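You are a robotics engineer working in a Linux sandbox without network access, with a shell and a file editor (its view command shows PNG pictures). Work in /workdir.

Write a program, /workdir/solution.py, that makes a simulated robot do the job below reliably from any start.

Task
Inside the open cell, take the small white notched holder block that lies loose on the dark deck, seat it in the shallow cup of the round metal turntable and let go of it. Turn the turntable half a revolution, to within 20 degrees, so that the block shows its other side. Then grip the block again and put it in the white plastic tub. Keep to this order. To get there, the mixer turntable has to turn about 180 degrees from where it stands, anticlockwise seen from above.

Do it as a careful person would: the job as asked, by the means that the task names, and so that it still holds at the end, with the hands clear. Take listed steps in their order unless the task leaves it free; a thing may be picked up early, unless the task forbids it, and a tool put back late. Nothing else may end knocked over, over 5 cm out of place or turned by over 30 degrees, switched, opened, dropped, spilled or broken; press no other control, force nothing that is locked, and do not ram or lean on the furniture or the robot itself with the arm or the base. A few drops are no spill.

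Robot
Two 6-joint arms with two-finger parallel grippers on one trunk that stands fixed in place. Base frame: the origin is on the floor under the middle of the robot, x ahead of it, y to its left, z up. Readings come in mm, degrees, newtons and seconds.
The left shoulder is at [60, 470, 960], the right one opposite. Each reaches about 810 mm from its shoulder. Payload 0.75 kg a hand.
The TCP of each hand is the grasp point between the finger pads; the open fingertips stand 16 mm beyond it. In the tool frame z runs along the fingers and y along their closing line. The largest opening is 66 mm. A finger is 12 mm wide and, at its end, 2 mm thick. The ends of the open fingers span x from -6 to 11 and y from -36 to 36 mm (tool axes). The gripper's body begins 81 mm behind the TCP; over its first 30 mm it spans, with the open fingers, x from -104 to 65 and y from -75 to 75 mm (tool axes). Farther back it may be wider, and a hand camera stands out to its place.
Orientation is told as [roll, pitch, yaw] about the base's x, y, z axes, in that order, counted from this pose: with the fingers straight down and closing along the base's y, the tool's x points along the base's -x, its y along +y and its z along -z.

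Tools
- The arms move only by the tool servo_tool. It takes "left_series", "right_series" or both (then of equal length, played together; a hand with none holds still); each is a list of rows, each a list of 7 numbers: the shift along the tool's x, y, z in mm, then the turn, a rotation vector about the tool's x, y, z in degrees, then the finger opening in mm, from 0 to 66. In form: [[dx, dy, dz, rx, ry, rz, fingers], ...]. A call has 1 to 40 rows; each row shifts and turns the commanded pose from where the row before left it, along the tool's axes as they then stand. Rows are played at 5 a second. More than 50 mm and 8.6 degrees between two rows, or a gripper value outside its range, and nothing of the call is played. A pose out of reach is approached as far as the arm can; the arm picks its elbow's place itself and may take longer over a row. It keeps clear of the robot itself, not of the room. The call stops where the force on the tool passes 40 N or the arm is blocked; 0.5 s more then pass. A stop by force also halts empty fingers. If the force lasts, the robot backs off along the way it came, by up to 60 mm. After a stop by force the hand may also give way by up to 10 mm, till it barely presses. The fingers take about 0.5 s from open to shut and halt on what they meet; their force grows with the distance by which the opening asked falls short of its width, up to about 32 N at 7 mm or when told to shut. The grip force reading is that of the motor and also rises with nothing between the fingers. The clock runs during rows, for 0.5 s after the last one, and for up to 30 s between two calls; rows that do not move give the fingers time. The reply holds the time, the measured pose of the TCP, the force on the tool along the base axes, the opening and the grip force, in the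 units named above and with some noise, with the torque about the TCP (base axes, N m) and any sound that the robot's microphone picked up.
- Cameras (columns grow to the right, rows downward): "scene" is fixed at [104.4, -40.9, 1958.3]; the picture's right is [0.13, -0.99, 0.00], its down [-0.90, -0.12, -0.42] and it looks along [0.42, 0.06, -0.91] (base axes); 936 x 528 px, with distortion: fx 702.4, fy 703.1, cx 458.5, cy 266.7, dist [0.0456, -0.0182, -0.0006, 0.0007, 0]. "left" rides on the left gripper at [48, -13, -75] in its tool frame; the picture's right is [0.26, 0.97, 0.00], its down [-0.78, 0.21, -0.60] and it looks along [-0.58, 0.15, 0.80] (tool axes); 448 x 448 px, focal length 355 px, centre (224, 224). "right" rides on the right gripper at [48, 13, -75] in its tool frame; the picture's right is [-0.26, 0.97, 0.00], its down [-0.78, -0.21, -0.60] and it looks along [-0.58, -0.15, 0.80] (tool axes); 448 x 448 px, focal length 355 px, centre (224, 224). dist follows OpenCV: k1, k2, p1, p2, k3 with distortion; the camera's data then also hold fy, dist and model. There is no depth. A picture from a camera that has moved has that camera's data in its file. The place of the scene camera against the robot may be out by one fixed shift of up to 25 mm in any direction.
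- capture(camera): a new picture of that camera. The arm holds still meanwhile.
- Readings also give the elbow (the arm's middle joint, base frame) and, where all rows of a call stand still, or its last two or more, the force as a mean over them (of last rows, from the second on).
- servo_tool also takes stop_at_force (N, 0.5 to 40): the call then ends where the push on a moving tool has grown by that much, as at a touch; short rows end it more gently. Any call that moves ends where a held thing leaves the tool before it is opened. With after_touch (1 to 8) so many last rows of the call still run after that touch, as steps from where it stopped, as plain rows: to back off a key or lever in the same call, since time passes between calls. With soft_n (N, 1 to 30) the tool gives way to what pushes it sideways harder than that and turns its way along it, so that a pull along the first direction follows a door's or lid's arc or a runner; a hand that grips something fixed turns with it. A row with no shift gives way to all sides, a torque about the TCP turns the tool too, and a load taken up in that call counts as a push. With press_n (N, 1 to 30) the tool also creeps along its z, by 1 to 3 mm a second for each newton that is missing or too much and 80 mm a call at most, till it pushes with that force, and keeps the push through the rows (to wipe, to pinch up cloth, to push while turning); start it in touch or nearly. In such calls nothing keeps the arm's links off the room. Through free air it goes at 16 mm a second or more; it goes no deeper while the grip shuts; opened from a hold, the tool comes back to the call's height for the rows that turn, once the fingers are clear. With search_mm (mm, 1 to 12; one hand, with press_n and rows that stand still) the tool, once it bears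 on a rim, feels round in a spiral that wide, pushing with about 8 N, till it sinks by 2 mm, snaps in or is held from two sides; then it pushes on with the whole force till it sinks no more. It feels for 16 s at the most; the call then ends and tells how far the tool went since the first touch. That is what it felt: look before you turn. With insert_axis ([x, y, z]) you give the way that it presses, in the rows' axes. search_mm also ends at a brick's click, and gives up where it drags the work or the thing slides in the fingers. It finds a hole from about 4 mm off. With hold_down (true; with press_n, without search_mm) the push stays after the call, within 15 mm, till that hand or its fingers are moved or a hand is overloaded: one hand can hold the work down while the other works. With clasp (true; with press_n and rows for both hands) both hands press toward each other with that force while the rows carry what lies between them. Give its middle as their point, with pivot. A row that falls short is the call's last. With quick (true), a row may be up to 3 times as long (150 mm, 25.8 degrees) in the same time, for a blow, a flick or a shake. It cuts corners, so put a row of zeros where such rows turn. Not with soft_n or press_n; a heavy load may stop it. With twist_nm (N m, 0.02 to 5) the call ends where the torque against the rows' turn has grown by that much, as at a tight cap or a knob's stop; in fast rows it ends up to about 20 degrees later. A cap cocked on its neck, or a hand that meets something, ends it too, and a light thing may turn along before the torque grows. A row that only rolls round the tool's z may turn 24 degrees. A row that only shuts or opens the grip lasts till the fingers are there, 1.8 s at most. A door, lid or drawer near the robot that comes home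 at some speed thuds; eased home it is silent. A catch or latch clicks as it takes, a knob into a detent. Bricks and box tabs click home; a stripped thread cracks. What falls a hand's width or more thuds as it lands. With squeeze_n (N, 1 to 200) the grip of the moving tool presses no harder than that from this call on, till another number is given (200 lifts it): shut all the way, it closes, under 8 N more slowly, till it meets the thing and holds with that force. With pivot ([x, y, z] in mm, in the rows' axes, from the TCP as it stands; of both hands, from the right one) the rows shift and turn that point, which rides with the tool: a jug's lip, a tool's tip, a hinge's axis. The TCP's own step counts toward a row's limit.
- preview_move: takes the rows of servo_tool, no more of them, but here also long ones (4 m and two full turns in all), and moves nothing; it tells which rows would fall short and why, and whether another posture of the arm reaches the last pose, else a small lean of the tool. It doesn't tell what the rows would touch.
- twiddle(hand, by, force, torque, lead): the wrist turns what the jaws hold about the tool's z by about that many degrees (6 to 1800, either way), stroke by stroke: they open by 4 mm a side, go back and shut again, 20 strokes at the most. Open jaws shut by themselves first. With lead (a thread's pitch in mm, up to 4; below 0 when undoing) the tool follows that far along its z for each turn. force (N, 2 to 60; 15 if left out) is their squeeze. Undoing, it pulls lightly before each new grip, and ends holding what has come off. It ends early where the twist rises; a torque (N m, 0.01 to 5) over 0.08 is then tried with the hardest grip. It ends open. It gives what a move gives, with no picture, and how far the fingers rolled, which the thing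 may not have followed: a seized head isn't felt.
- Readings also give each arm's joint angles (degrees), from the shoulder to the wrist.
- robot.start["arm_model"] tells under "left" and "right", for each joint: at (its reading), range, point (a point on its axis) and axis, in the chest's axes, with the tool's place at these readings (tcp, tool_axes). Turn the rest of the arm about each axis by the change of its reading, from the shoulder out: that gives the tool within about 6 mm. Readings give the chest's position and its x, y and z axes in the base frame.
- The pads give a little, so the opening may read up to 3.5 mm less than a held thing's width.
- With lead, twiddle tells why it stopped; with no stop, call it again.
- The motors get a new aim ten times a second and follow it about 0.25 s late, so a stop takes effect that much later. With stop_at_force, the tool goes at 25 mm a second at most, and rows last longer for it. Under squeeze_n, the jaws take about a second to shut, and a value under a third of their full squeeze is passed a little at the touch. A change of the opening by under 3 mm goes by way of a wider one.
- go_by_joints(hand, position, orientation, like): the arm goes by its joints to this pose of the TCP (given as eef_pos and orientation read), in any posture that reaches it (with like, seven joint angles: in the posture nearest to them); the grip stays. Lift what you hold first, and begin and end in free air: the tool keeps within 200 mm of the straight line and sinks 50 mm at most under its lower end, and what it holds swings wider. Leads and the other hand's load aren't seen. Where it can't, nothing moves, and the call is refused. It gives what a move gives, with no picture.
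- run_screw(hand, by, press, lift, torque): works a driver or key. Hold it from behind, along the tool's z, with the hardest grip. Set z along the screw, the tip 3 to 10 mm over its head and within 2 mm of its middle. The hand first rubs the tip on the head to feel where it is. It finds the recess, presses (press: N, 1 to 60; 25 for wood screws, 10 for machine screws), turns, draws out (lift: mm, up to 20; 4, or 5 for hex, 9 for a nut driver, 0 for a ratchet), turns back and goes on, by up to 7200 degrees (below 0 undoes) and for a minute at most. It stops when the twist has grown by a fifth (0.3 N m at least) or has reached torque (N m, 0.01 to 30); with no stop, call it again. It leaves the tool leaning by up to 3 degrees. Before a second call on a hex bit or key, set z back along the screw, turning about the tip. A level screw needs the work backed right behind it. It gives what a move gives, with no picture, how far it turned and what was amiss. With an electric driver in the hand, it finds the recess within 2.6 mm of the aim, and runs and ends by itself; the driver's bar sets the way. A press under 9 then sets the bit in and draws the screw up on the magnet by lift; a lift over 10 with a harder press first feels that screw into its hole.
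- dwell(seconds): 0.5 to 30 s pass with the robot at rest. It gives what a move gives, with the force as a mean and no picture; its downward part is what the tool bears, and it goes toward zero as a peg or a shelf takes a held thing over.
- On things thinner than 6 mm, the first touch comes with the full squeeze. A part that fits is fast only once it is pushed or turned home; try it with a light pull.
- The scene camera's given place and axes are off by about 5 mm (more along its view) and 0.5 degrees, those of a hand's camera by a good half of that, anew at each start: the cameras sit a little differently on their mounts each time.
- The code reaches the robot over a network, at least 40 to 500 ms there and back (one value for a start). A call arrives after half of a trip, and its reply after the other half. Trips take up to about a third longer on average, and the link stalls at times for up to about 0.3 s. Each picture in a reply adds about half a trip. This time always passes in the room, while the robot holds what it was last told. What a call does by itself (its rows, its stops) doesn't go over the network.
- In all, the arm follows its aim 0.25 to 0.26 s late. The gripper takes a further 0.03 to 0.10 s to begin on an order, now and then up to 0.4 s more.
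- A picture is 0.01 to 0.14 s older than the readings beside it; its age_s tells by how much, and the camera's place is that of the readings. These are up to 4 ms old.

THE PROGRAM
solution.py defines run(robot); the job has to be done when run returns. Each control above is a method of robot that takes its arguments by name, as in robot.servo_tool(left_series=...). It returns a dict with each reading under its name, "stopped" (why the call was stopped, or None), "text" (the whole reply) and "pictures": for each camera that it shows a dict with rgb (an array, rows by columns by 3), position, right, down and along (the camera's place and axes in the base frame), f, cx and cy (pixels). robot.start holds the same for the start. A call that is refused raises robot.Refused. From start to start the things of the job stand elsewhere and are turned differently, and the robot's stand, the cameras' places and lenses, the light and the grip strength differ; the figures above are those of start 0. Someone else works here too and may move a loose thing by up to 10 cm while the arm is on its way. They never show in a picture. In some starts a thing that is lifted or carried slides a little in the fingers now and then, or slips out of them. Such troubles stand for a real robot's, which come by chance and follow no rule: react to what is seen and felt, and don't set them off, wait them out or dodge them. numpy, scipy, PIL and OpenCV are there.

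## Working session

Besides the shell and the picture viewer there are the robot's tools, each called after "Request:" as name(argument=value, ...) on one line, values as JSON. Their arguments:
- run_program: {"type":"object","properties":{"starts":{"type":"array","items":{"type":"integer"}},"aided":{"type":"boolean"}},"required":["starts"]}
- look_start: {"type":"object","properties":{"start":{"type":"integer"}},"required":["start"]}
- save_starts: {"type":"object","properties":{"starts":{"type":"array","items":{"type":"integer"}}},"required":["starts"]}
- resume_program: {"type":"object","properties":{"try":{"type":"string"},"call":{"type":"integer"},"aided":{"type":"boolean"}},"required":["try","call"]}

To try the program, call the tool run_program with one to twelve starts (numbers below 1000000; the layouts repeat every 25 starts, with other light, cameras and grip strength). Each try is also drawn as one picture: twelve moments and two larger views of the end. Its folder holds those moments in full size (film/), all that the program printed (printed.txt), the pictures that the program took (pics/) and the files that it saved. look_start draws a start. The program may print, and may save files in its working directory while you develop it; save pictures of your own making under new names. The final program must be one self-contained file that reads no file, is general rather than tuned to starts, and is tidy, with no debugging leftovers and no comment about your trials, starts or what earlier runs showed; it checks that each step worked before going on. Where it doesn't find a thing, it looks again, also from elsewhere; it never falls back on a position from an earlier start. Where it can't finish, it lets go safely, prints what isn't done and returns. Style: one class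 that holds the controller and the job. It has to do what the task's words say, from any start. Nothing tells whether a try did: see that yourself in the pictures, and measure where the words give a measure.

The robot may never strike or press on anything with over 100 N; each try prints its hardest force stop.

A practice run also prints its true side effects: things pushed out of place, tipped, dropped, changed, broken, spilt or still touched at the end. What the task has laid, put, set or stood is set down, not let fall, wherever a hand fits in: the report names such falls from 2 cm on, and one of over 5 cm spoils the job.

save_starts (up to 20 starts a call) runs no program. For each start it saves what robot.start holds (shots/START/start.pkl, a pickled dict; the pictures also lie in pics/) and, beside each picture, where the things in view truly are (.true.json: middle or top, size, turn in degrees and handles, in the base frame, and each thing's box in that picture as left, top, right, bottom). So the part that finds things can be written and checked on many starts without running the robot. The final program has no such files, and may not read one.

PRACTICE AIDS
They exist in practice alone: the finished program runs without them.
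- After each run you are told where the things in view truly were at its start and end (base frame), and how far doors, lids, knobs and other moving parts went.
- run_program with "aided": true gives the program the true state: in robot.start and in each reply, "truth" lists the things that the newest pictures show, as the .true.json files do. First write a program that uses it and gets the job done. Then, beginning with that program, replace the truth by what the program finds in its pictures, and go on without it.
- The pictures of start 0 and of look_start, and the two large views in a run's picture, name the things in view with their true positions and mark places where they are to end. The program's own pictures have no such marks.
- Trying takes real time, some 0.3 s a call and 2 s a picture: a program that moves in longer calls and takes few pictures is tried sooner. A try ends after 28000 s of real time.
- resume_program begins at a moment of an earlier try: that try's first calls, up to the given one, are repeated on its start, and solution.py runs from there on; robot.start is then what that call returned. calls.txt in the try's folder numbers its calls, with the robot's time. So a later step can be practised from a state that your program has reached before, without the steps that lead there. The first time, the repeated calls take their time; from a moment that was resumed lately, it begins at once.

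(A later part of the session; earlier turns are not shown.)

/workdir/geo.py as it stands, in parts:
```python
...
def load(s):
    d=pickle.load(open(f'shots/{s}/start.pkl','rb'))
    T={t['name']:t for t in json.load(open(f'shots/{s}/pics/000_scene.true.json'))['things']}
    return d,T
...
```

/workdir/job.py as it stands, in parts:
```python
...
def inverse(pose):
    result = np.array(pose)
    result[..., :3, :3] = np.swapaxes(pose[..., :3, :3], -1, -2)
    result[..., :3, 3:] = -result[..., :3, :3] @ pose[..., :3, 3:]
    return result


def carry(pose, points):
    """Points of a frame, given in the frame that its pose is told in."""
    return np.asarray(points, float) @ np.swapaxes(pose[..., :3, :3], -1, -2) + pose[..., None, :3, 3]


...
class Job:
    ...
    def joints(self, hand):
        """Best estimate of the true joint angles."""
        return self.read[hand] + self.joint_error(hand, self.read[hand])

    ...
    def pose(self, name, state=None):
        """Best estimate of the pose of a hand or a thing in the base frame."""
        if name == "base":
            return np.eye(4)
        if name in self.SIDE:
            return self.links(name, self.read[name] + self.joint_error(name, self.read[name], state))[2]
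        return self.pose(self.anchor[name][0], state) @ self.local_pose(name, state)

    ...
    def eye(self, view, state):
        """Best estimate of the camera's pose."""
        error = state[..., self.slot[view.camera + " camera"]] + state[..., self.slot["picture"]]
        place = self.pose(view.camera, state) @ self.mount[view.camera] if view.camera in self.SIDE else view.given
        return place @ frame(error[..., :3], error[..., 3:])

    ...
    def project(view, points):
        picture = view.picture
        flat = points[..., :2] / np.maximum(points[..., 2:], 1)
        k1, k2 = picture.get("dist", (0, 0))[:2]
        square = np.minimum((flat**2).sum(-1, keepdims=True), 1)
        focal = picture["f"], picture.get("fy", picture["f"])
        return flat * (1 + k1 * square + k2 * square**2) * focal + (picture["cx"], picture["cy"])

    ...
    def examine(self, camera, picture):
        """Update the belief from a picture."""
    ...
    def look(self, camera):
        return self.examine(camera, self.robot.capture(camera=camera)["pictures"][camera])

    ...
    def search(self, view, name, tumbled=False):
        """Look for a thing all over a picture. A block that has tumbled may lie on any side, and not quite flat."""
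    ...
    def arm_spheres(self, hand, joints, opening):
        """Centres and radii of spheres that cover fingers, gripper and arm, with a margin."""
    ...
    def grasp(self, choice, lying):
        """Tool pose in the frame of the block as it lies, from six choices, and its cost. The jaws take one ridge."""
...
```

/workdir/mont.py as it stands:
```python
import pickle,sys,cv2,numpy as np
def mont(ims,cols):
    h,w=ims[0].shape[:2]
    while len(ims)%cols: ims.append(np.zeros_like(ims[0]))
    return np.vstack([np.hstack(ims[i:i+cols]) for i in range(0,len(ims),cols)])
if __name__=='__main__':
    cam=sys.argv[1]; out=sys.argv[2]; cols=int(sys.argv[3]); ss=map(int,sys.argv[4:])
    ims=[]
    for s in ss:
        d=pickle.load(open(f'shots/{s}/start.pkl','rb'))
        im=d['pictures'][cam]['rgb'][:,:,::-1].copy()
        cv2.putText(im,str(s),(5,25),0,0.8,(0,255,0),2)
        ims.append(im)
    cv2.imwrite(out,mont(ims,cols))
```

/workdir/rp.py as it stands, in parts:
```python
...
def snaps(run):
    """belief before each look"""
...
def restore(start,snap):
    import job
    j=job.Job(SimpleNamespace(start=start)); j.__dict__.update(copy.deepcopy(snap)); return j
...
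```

```bash
cd /workdir && python3 - <<'E'
import re,glob,numpy as np
for f in sorted(glob.glob('runs/0[01][0789]*/log.txt')):
    out=[]; want=False; ch=None
    for l in open(f):
        m=re.search(r'plan_transfer.*\[([^\]]*)\] \d+s',l)
        if m: ch=m[1].split()
        if 'grip 0 3' in l: want=True; force=l.split()[-1]
        m=re.search(r'#(\d+).*look.*block (\S+).*block@(left|right) \[([^\]]*)\] yaw (\S+) tilt (\d+)',l)
        if m and want: p=np.array(m[4].split(),float); out.append(f'({p[0]:.0f},{p[2]:.0f} t{m[6]} dep{ch[4]} F{force})'); want=False
        if 'left the tool' in l: out[-1]+='SLIP'
    print(f.split('/')[1],' '.join(out))
E
python3 - <<'E'
import pickle
for r in ('010_start15','010_start13'):
    for i,(n,k,x) in enumerate(pickle.load(open(f'/workdir/runs/{r}/log.pkl','rb'))):
        if x.get('stopped'): print(r,i,x['text'].split('chest axes')[1][50:300].replace('\n',' | '))
E
```

```text
007_start3 (24,11 t180 dep50 F33.2) (23,8 t173 dep26 F33.1)
008_start0 (26,13 t172 dep47 F32.2) (21,23 t154 dep-13 F31.5) (22,15 t174 dep19 F32.0)
008_start1 (24,16 t178 dep11 F29.4) (23,15 t175 dep23 F29.2)
008_start17 (21,20 t161 dep28 F33.2) (-16,16 t159 dep51 F33.1) (17,30 t135 dep-51 F33.0)
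008_start23 (22,23 t144 dep30 F32.3) (18,25 t138 dep37 F32.1) (20,32 t137 dep-86 F32.3)
008_start8 (23,12 t178 dep49 F24.7) (-13,2 t153 dep52 F24.4) (23,13 t170 dep-31 F24.9)
009_start10 (-14,19 t157 dep46 F27.9) (-15,18 t157 dep51 F28.1) (18,26 t139 dep18 F28.0)
009_start11 (23,14 t175 dep34 F30.9) (24,15 t174 dep51 F31.0)
009_start12 (21,20 t152 dep49 F32.7) (22,18 t161 dep51 F33.4) (20,30 t148 dep-81 F33.1)
009_start14 (24,18 t169 dep7 F32.9) (23,20 t154 dep54 F32.4) (-16,7 t158 dep15 F33.1)
009_start2 (25,13 t175 dep49 F24.7) (23,12 t174 dep51 F24.2) (17,26 t138 dep30 F24.7)
009_start4 (23,12 t178 dep49 F32.9) (23,22 t150 dep24 F33.0)SLIP (20,29 t31 dep-57 F32.7)SLIP (25,18 t9 dep-36 F32.6)
009_start5 (23,13 t175 dep48 F21.3) (23,16 t176 dep29 F21.6)
009_start6 (25,14 t177 dep49 F33.0) (22,13 t176 dep49 F32.9) (-13,28 t141 dep-17 F32.5)
009_start7 (23,12 t177 dep51 F33.4) (21,18 t161 dep50 F33.3) (-16,10 t179 dep49 F33.3)
009_start9 (23,16 t170 dep47 F32.7) (24,17 t162 dep50 F32.9) (-15,15 t170 dep16 F33.2)
010_start11 (25,17 t172 dep23 F31.0) (24,12 t173 dep52 F30.9) (18,25 t136 dep34 F30.3)
010_start13 (-14,6 t162 dep49 F25.9) (24,12 t175 dep52 F26.0) (21,21 t151 dep45 F26.1) (21,28 t154 dep-73 F25.7)SLIP (-16,31 t89 dep-50 F25.7)SLIP
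010_start15 (23,11 t180 dep49 F20.4) (20,28 t141 dep-23 F20.5)SLIP (12,31 t68 dep-8 F20.4)
010_start16 (23,12 t179 dep51 F30.1) (-16,12 t175 dep5 F30.4)
010_start18 (21,20 t155 dep50 F30.8) (20,21 t146 dep41 F30.7) (22,15 t175 dep18 F30.7)
010_start19 (-17,12 t174 dep48 F23.6) (21,28 t147 dep-62 F23.6)
010_start20 (23,12 t177 dep48 F20.2) (22,16 t165 dep54 F19.9) (-13,24 t150 dep11 F20.4)
010_start21 (24,11 t179 dep49 F29.5) (-15,14 t180 dep14 F28.3)
010_start22 (24,13 t180 dep51 F31.9) (19,26 t143 dep-26 F31.5)
010_start24 (23,16 t168 dep42 F32.8) (21,20 t153 dep41 F33.1)
010_start15 72 0]] | stopped in row 13 (left hand): the held thing left the tool; the commanded pose is now the measured one
010_start13 129 0]] | stopped in row 15 (right hand): the held thing left the tool; the commanded pose is now the measured one
010_start13 167 0]] | heard: thud | stopped in row 5 (right hand): the held thing left the tool; the commanded pose is now the measured one
```

```bash
cd /workdir && ls runs/010_start13/film runs/010_start11/pics | head -30; cat > t19.py <<'E'
from rp import *
import job,json,glob
from job import *
ims=[]
for run,k in (('010_start13',None),):
    start,S=snaps(run); i,c,p,snap=S[-1]; j=restore(start,snap)
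    pic=dict(start['pictures']['scene']); f=sorted(glob.glob(f'runs/{run}/film/*'))
    print(f[-4:],[cv2.imread(x).shape for x in f[-4:] if x.endswith('png')])
E
python3 t19.py
```

```text
runs/010_start11/pics:
000_left.json
000_left.png
000_right.json
000_right.png
000_scene.json
000_scene.png
003_left.json
003_left.png
005_left.json
005_left.png
009_left.json
009_left.png
013_left.json
013_left.png
016_left.json
016_left.png
019_left.json
019_left.png
022_left.json
022_left.png
025_left.json
025_left.png
027_left.json
027_left.png
030_left.json
030_left.png
032_left.json
032_left.png
035_left.json
['runs/010_start13/film/08_270s.png', 'runs/010_start13/film/09_336s.png', 'runs/010_start13/film/10_440s.png', 'runs/010_start13/film/11_491s.png'] [(400, 640, 3), (400, 640, 3), (400, 640, 3), (400, 640, 3)]
```

```bash
cd /workdir
ls runs/010_start13/pics | grep scene; ls runs/009_start11/pics | grep scene.png; cat > t19.py <<'E'
from rp import *
from job import *
start,S=snaps('009_start11')
i,c,p,snap=[s for s in S if s[0]==88][0]; j=restore(start,snap); v=j.examine(c,p)
z=4; im=cv2.resize(p['rgb'][:,:,::-1],None,fx=z,fy=z,interpolation=cv2.INTER_CUBIC); im=(255*(im/255.)**0.6).astype(np.uint8)
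C,R=j.arm_spheres('right',j.joints('right'),66); E=inverse(j.eye(v,j.state)); C=carry(E,C)
for c_,r in list(zip(C,R))[-16:]:
    px=(j.project(v,c_)+.5)*z; cv2.circle(im,tuple(px.astype(int).tolist()),int(r*702/c_[2]*z),(0,255,0),1)
cup=j.pose('cup')[:3,3]
for x,y,col in ((-268,-505,(0,0,255)),(-248,-505,(0,255,255)),(-208,-505,(255,255,0))):
    P=(j.project(v,carry(E,[(cup[0]+x,cup[1]+y,h) for h in (900,1400)]))+.5)*z
    cv2.line(im,*[tuple(q.astype(int).tolist()) for q in P],col,1)
cv2.imwrite('v/a.png',im[0:350*z,450*z:850*z])
E
python3 t19.py
```

```text
000_scene.json
000_scene.png
000_scene.png
110_scene.png
113_scene.png
116_scene.png
119_scene.png
122_scene.png
125_scene.png
128_scene.png
131_scene.png
```

View /workdir/v/a.png

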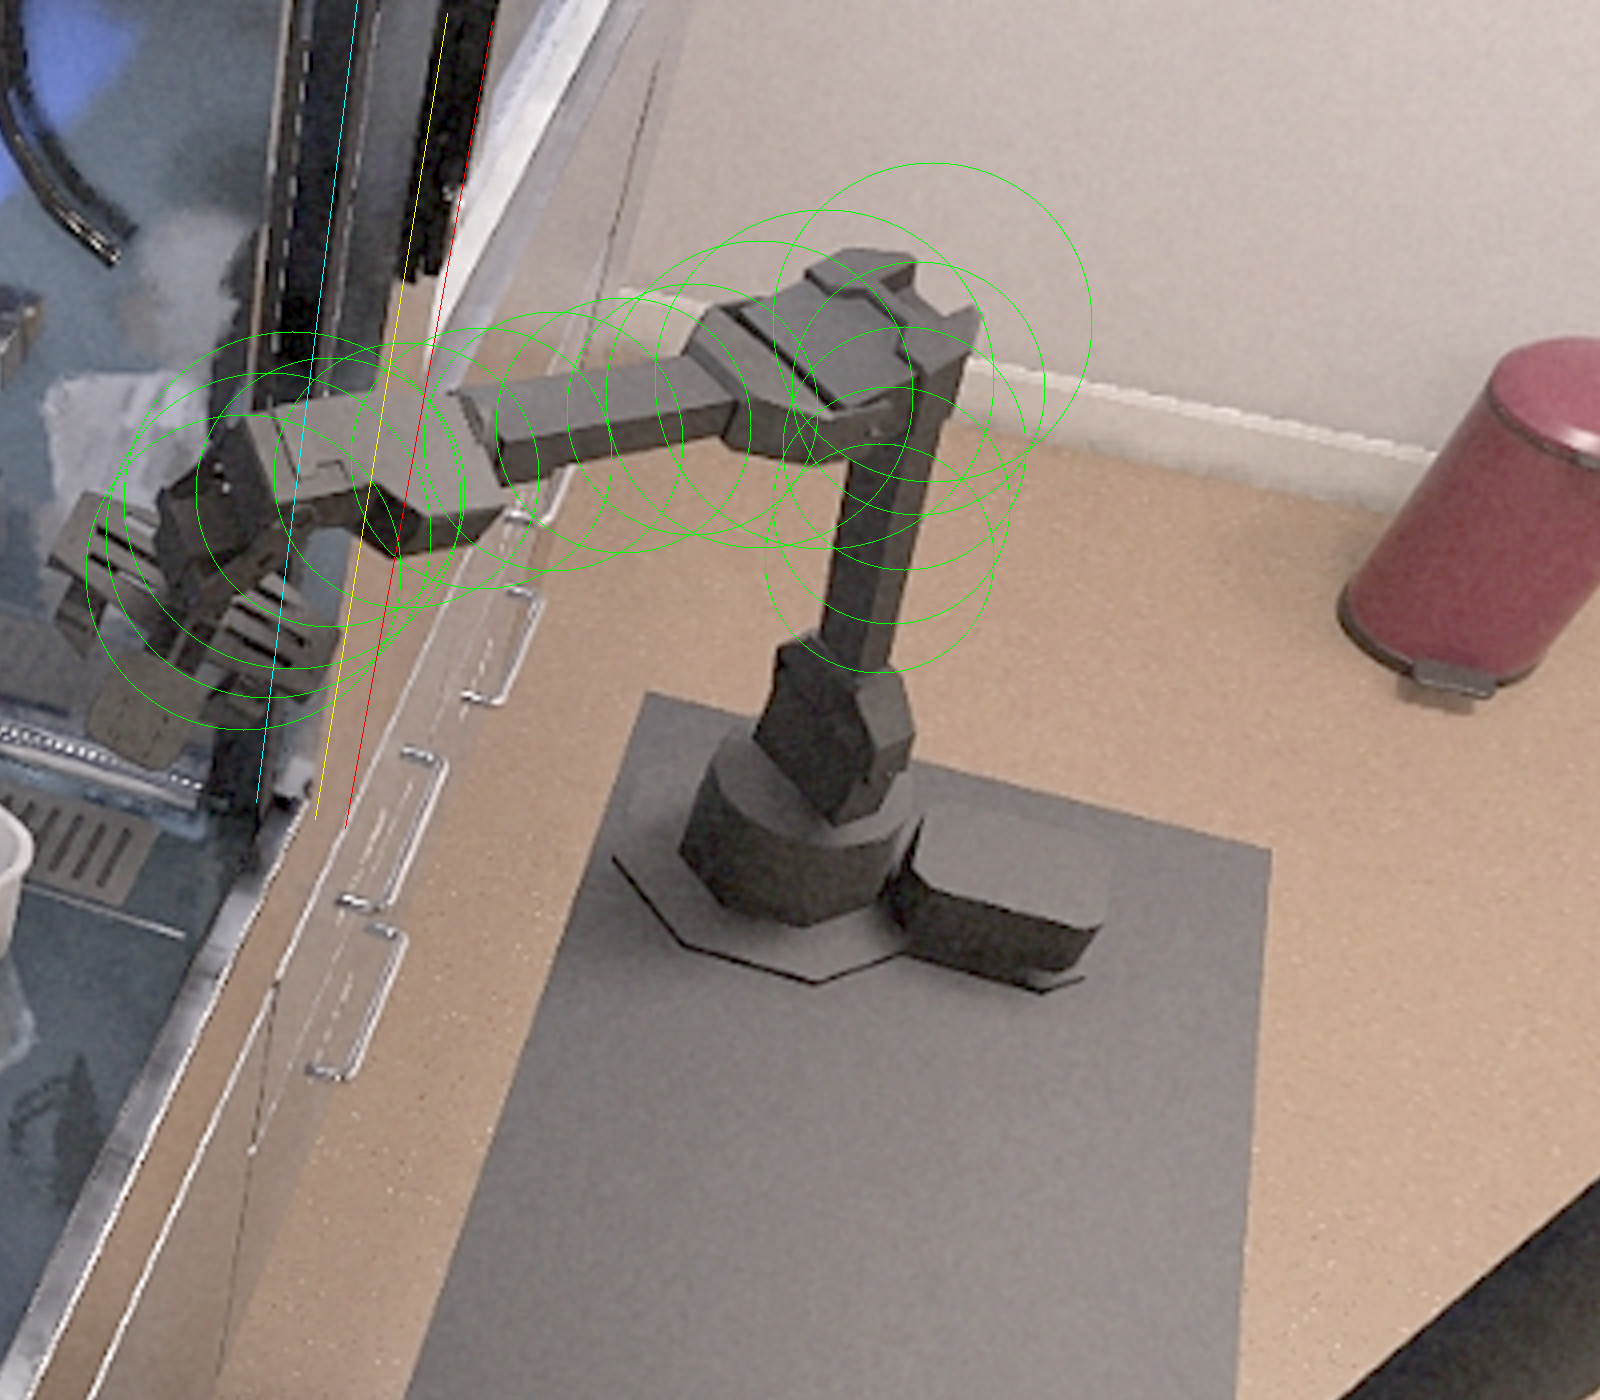

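```bash
cd /workdir; wc -l src/*.py; cat src/a_head.py src/b_kin.py src/c_shape.py
```

```text
  123 src/a_head.py
   43 src/b_kin.py
   82 src/c_shape.py
  340 src/d_see.py
  275 src/e_plan.py
  104 src/f_move.py
  342 src/g_job.py
 1309 total
"""Seat the holder block on the mixer turntable, turn that by half a revolution, put the block in the tub.

Lengths are in mm and angles in degrees. Poses are 4 x 4 matrices; most functions take stacks of them.
"""
import itertools
from functools import partial
from types import SimpleNamespace

import cv2
import numpy as np
from scipy.spatial import ConvexHull
from scipy.spatial.transform import Rotation


def frame(shift=(0, 0, 0), turn=(0, 0, 0)):
    """Pose from a shift and a rotation vector."""
    shift, turn = np.broadcast_arrays(np.asarray(shift, float), np.asarray(turn, float))
    pose = np.tile(np.eye(4), shift.shape[:-1] + (1, 1))
    pose[..., :3, 3] = shift
    if turn.any():
        turns = Rotation.from_rotvec(np.radians(turn).reshape(-1, 3))
        pose[..., :3, :3] = turns.as_matrix().reshape(shift.shape + (3,))
    return pose


def spin(axis, angle):
    """Pose turned about one coordinate axis."""
    angle = np.radians(angle)
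    i, j = (axis + 1) % 3, (axis + 2) % 3
    pose = np.tile(np.eye(4), np.shape(angle) + (1, 1))
    pose[..., i, i] = pose[..., j, j] = np.cos(angle)
    pose[..., j, i] = np.sin(angle)
    pose[..., i, j] = -pose[..., j, i]
    return pose


def inverse(pose):
    result = np.array(pose)
    result[..., :3, :3] = np.swapaxes(pose[..., :3, :3], -1, -2)
    result[..., :3, 3:] = -result[..., :3, :3] @ pose[..., :3, 3:]
    return result


def carry(pose, points):
    """Points of a frame, given in the frame that its pose is told in."""
    return np.asarray(points, float) @ np.swapaxes(pose[..., :3, :3], -1, -2) + pose[..., None, :3, 3]


def step(start, end):
    """Shift and rotation vector that lead from one pose to another, in the axes of the first."""
    pose = inverse(start) @ end
    turn = Rotation.from_matrix(pose[..., :3, :3].reshape(-1, 3, 3)).as_rotvec()
    return np.concatenate([pose[..., :3, 3], np.degrees(turn).reshape(pose.shape[:-2] + (3,))], -1)


def norm(vectors):
    return np.linalg.norm(vectors, axis=-1)


def unit(vectors):
    return vectors / np.maximum(norm(vectors), 1e-9)[..., None]


def wrap(angle, period=360):
    return (angle + period / 2) % period - period / 2


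class Job:
    """The controller (kinematics, seeing, planning, moving) and the job that it does."""

    class Setback(Exception):
        """An attempt went wrong, and another can be made."""

    class Failed(Exception):
        """A step cannot be done."""

    SIDE = {"left": -1, "right": 1}
    SHOULDER = {"left": np.array([60.0, 470, 960]), "right": np.array([60.0, -470, 960])}
    UPPER_ARM, FOREARM, HAND = (60, 0, 300), 300, 199.7
    JOINT_RANGE = np.array([[-175, -104, 2, -175, -105, -175], [175, 70, 178, 175, 126, 175]])
    JOINT_DOUBT = np.array([1.3, 0.8, 1.0, 3.0, 2.0, 2.6, 0, 0.7, 0.7, 0, 0.7, 0])  # offsets, and bending under weight
    PARKED = {"left": np.array([15.0, -20, 90, 0, 110, 0]), "right": np.array([55.0, -46, 110, 0, 116, 0])}
    OPEN, AJAR, PINCH = 66, 45, 20
    FORBIDDEN = 100  # a plan that costs this much breaks a hard limit
    DETOUR = 13  # the cost of setting the block down on the deck for a new grasp

    DECK = 900
    CUP_TILT, CUP_HEIGHT = (-1.8, -13.1, 0), 931.8  # of the cup's floor
    RIM_OUTER, RIM_MIDDLE, RIM_INNER, RIM_DEPTH = 68.0, 65.6, 63.2, 11.2
    BLOCK = np.array([60.0, 34.7, 31.2])
    BLOCK_POINTS = np.array([(end * x, y, z) for end in (-1, 1) for y in (-17.35, 0, 17.35)
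                             for x, z in ((9, -15.6), (30, -15.6), (30, -5.5), (26.5, 15.6), (18.5, 15.6))])
    UPRIGHT, ON_END, ON_SIDE, UPSIDE_DOWN = RESTS = np.eye(4), spin(1, 99.6), spin(0, 90), spin(0, 180)
    TUB = np.array([168.5, 118.5, 84.6])
    TUB_CORNER, TUB_FLANGE, TUB_TAPER, TUB_FLOOR = 30.6, 7.2, 12.1, 4.0
    FINGER = np.array([(-1.3, 0, 16.2), (8.8, 0, 16.2), (8.7, 1.7, 16.2), (-28, 7.4, -58), (21.7, 0, -41),
                       (27, 6.5, -47), (22, 0, -58), (20, 27, -41), (20, 30, -58), (-28, 28, -58)])
    FRONT, POSTS = -268, (-505, 450)  # the cell's opening, from the cup
    DOOR_SLOPE = 0.17  # the open door leads away from the left post
    HOLE, HOLE_RADIUS, RING_RADIUS = (-1.5, 218), 90, 128  # the waste hole, from the cup

    def __init__(self, robot):
        self.robot = robot
        self.random = np.random.default_rng(0)
        self.read, self.width = {}, {}
        self.take_readings(robot.start)
        self.extra_lag = {hand: np.zeros((2, 6)) for hand in self.SIDE}
        self.command, self.mount = {}, {}
        for hand, joints in self.read.items():
            self.command[hand] = self.links(hand, joints - self.lag(hand, joints, 0))[2]
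            self.mount[hand] = inverse(self.links(hand, joints)[2]) @ self.camera_pose(robot.start["pictures"][hand])
        self.adrift = set()  # hands whose commanded pose is only roughly known
        self.opening = dict.fromkeys(self.SIDE, self.OPEN)
        self.finger_fits = dict.fromkeys(self.SIDE, 0)
        self.read_at_picture = {}
        self.seen = set()
        self.missed_at = {}
        self.hand = "left"  # the one at work
        self.holder = None  # the one that holds the block
        self.way_out = None  # where the hand goes back to from a narrow place
        self.turned = 0  # the turntable, so far
        self.start_filter()

    # ---------------------------------------------------------------- kinematics

    def links(self, hand, joints):
        """Poses of upper arm, forearm and tool."""
        q, side = np.moveaxis(np.asarray(joints, float), -1, 0), self.SIDE[hand]
        upper = frame(self.SHOULDER[hand]) @ spin(2, side * q[0]) @ spin(1, q[1])
        fore = upper @ frame(self.UPPER_ARM) @ spin(1, q[2]) @ spin(2, side * q[3])
        wrist = fore @ frame((0, 0, self.FOREARM)) @ spin(1, q[4]) @ spin(2, side * q[5])
        return upper, fore, wrist @ frame((0, 0, self.HAND))

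    def joints_for(self, hand, tool):
        """Elbow-up joint angles for a tool pose, and by how much the pose is out of reach."""
        side, upper = self.SIDE[hand], norm(self.UPPER_ARM)
        wrist = tool[..., :3, 3] - self.HAND * tool[..., :3, 2] - self.SHOULDER[hand]
        span = norm(wrist)
        heading = np.degrees(np.arctan2(wrist[..., 1], wrist[..., 0]))
        bend = np.arccos(np.clip((span**2 - upper**2 - self.FOREARM**2) / (2 * upper * self.FOREARM), -1, 1))
        lean = np.arctan2(norm(wrist[..., :2]), wrist[..., 2])
        lean = lean - np.arctan2(self.FOREARM * np.sin(bend), upper + self.FOREARM * np.cos(bend))
        crank = np.arctan2(self.UPPER_ARM[0], self.UPPER_ARM[2])
        rest = inverse(spin(2, heading) @ spin(1, np.degrees(lean + bend))) @ tool
        angles = [np.radians(side * heading), lean - crank, bend + crank,
                  side * np.arctan2(rest[..., 1, 2], rest[..., 0, 2]),
                  np.arccos(np.clip(rest[..., 2, 2], -1, 1)),
                  side * np.arctan2(rest[..., 2, 1], -rest[..., 2, 0])]
        return np.degrees(np.stack(angles, -1)), np.maximum(span - upper - self.FOREARM, 0)

    @staticmethod
    def gravity_load(joints):
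        """Rough share of the weight that each joint bears."""
        q = np.radians(np.moveaxis(joints, -1, 0))
        upper, fore, hand, none = np.sin(q[1] + 0.2), np.sin(q[1] + q[2]), np.sin(q[1] + q[2] + q[4]), 0 * q[0]
        return np.stack([none, 0.55 * upper + 0.35 * fore + 0.1 * hand, 0.8 * fore + 0.2 * hand, none, hand, none], -1)

    def joint_error(self, hand, joints, state=None):
        """What the true joint angles differ by from the motors' readings."""
        error = (self.state if state is None else state)[..., self.slot[hand]]
        return error[..., :6] + error[..., 6:] * self.gravity_load(joints)

    def joints(self, hand):
        """Best estimate of the true joint angles."""
        return self.read[hand] + self.joint_error(hand, self.read[hand])

    # ---------------------------------------------------------------- shapes

    @staticmethod
    def solid(pieces, spacing):
        """Edge samples (place, direction, normals of the faces left and right) of convex pieces."""
        edges = []
        for hull in map(ConvexHull, pieces):
            normals = hull.equations[:, :3]
            for face, corner in itertools.product(range(len(normals)), range(3)):
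                other = hull.neighbors[face, corner]
                if normals[face] @ normals[other] < 0.9999:
                    start, end = hull.points[np.delete(hull.simplices[face], corner)]
                    count = int(round(norm(end - start) / spacing))
                    along = unit(np.cross(normals[face], normals[other]))
                    edges += [(start + (end - start) * (i + 0.5) / count, along, normals[face], normals[other])
                              for i in range(count)]
        return np.array(edges)

    @staticmethod
    def loop(length, width, corner, height, spacing):
        """Points and outward normals round a level rectangle with round corners."""
        points, normals = [], []
        centres = np.array([(1, 1), (-1, 1), (-1, -1), (1, -1)]) * (length / 2 - corner, width / 2 - corner)
        for k, centre in enumerate(centres):
            count = int(np.ceil(np.pi / 2 * corner / spacing))
            straight = centres[(k + 1) % 4] - centre
            places = [(centre, k + (i + 0.5) / count) for i in range(count)]
            count = int(norm(straight) / spacing)
            places += [(centre + straight * (i + 0.5) / count, k + 1) for i in range(count)]
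            for origin, quarters in places:
                normals.append(spin(2, 90 * quarters)[:3, 0])
                points.append(np.append(origin, height) + corner * normals[-1])
        return np.array(points), np.array(normals)

    @staticmethod
    def border(points, outward, behind=(0, 0, -1), face=(0, 0, 1)):
        """Edge samples round a face that looks brighter than what lies outward of it."""
        return np.stack(np.broadcast_arrays(points, np.cross(face, outward), face, behind), 1)

    def block_shape(self):
        """A plate with two trapezoid ridges; the pieces are shrunk by the radius of their round edges."""
        radius, plate = 0.85, 10.15
        length, width, height = self.BLOCK / 2 - radius
        level = plate - height - 2 * radius
        profile = [(4.25, level), (length, level), (18.75, height), (25.6, height)]
        pieces = [list(itertools.product((-length, length), (-width, width), (-height, level)))]
        pieces += [[(end * u, v, w) for u, w in profile for v in (-width, width)] for end in (-1, 1)]
        return SimpleNamespace(edges=self.solid(pieces, 2.5), radius=radius, blur=2.0,
                               hulls=[ConvexHull(piece).equations for piece in pieces])

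    def cup_shape(self):
        """Both edges of the rim and the edge of the floor, about the middle of the floor."""
        size = 2 * self.RIM_OUTER
        outer, out = self.loop(size, size, self.RIM_OUTER, self.RIM_DEPTH, 5)
        floor = out * self.RIM_INNER
        edges = [self.border(outer, out), self.border(floor + (0, 0, self.RIM_DEPTH), -out)[::2],
                 self.border(floor, out, behind=out + (0, 0, 0.3))[::2]]
        body = np.vstack([outer[::5], outer[::5] - (0, 0, 25)])
        return SimpleNamespace(edges=np.vstack(edges), radius=0, blur=2.0, hulls=[ConvexHull(body).equations])

    def tub_shape(self):
        """Both edges of the flange and the foot, about the middle of the underside."""
        length, width, height = self.TUB
        outer, out = self.loop(length, width, self.TUB_CORNER, height, 4)
        foot, wall = self.loop(length - 2 * self.TUB_TAPER, width - 2 * self.TUB_TAPER, 26, 1.7, 10)
        edges = [self.border(outer, out), self.border(outer - self.TUB_FLANGE * out, -out)[::3],
                 self.border(foot, (0, 0, -1), face=unit(wall - (0, 0, 0.2)))]
        body = np.vstack([outer[::3], foot[::3]])
        mouth = (outer - self.TUB_FLANGE * out)[::3]
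        return SimpleNamespace(edges=np.vstack(edges), radius=0, blur=3.0, hulls=[ConvexHull(body).equations],
                               mouth=ConvexHull(np.vstack([mouth, mouth + (0, 0, 0.5)])).equations)

    def finger_shape(self):
        """The outline of the open fingers as the hand's camera sees it."""
        lines = [((8.3, 0, 16.2), (-0.7, 0, 16.2), 8), ((-1.6, 0.1, 15.2), (-19.8, 5.1, -35), 22),
                 ((16.8, 19.9, -25), (8.9, 2.1, 15.2), 18)]
        edges = []
        for side, (start, end, count) in itertools.product((-1, 1), lines):
            points = (np.linspace(start, end, count) + (0, self.OPEN / 2, 0)) * (1, side, 1)
            edges += [(point, side * unit(points[0] - points[-1]), (0, 0, -1), (0, 0, 1)) for point in points]
        return SimpleNamespace(edges=np.array(edges), radius=0, blur=0.5, hulls=[])
```

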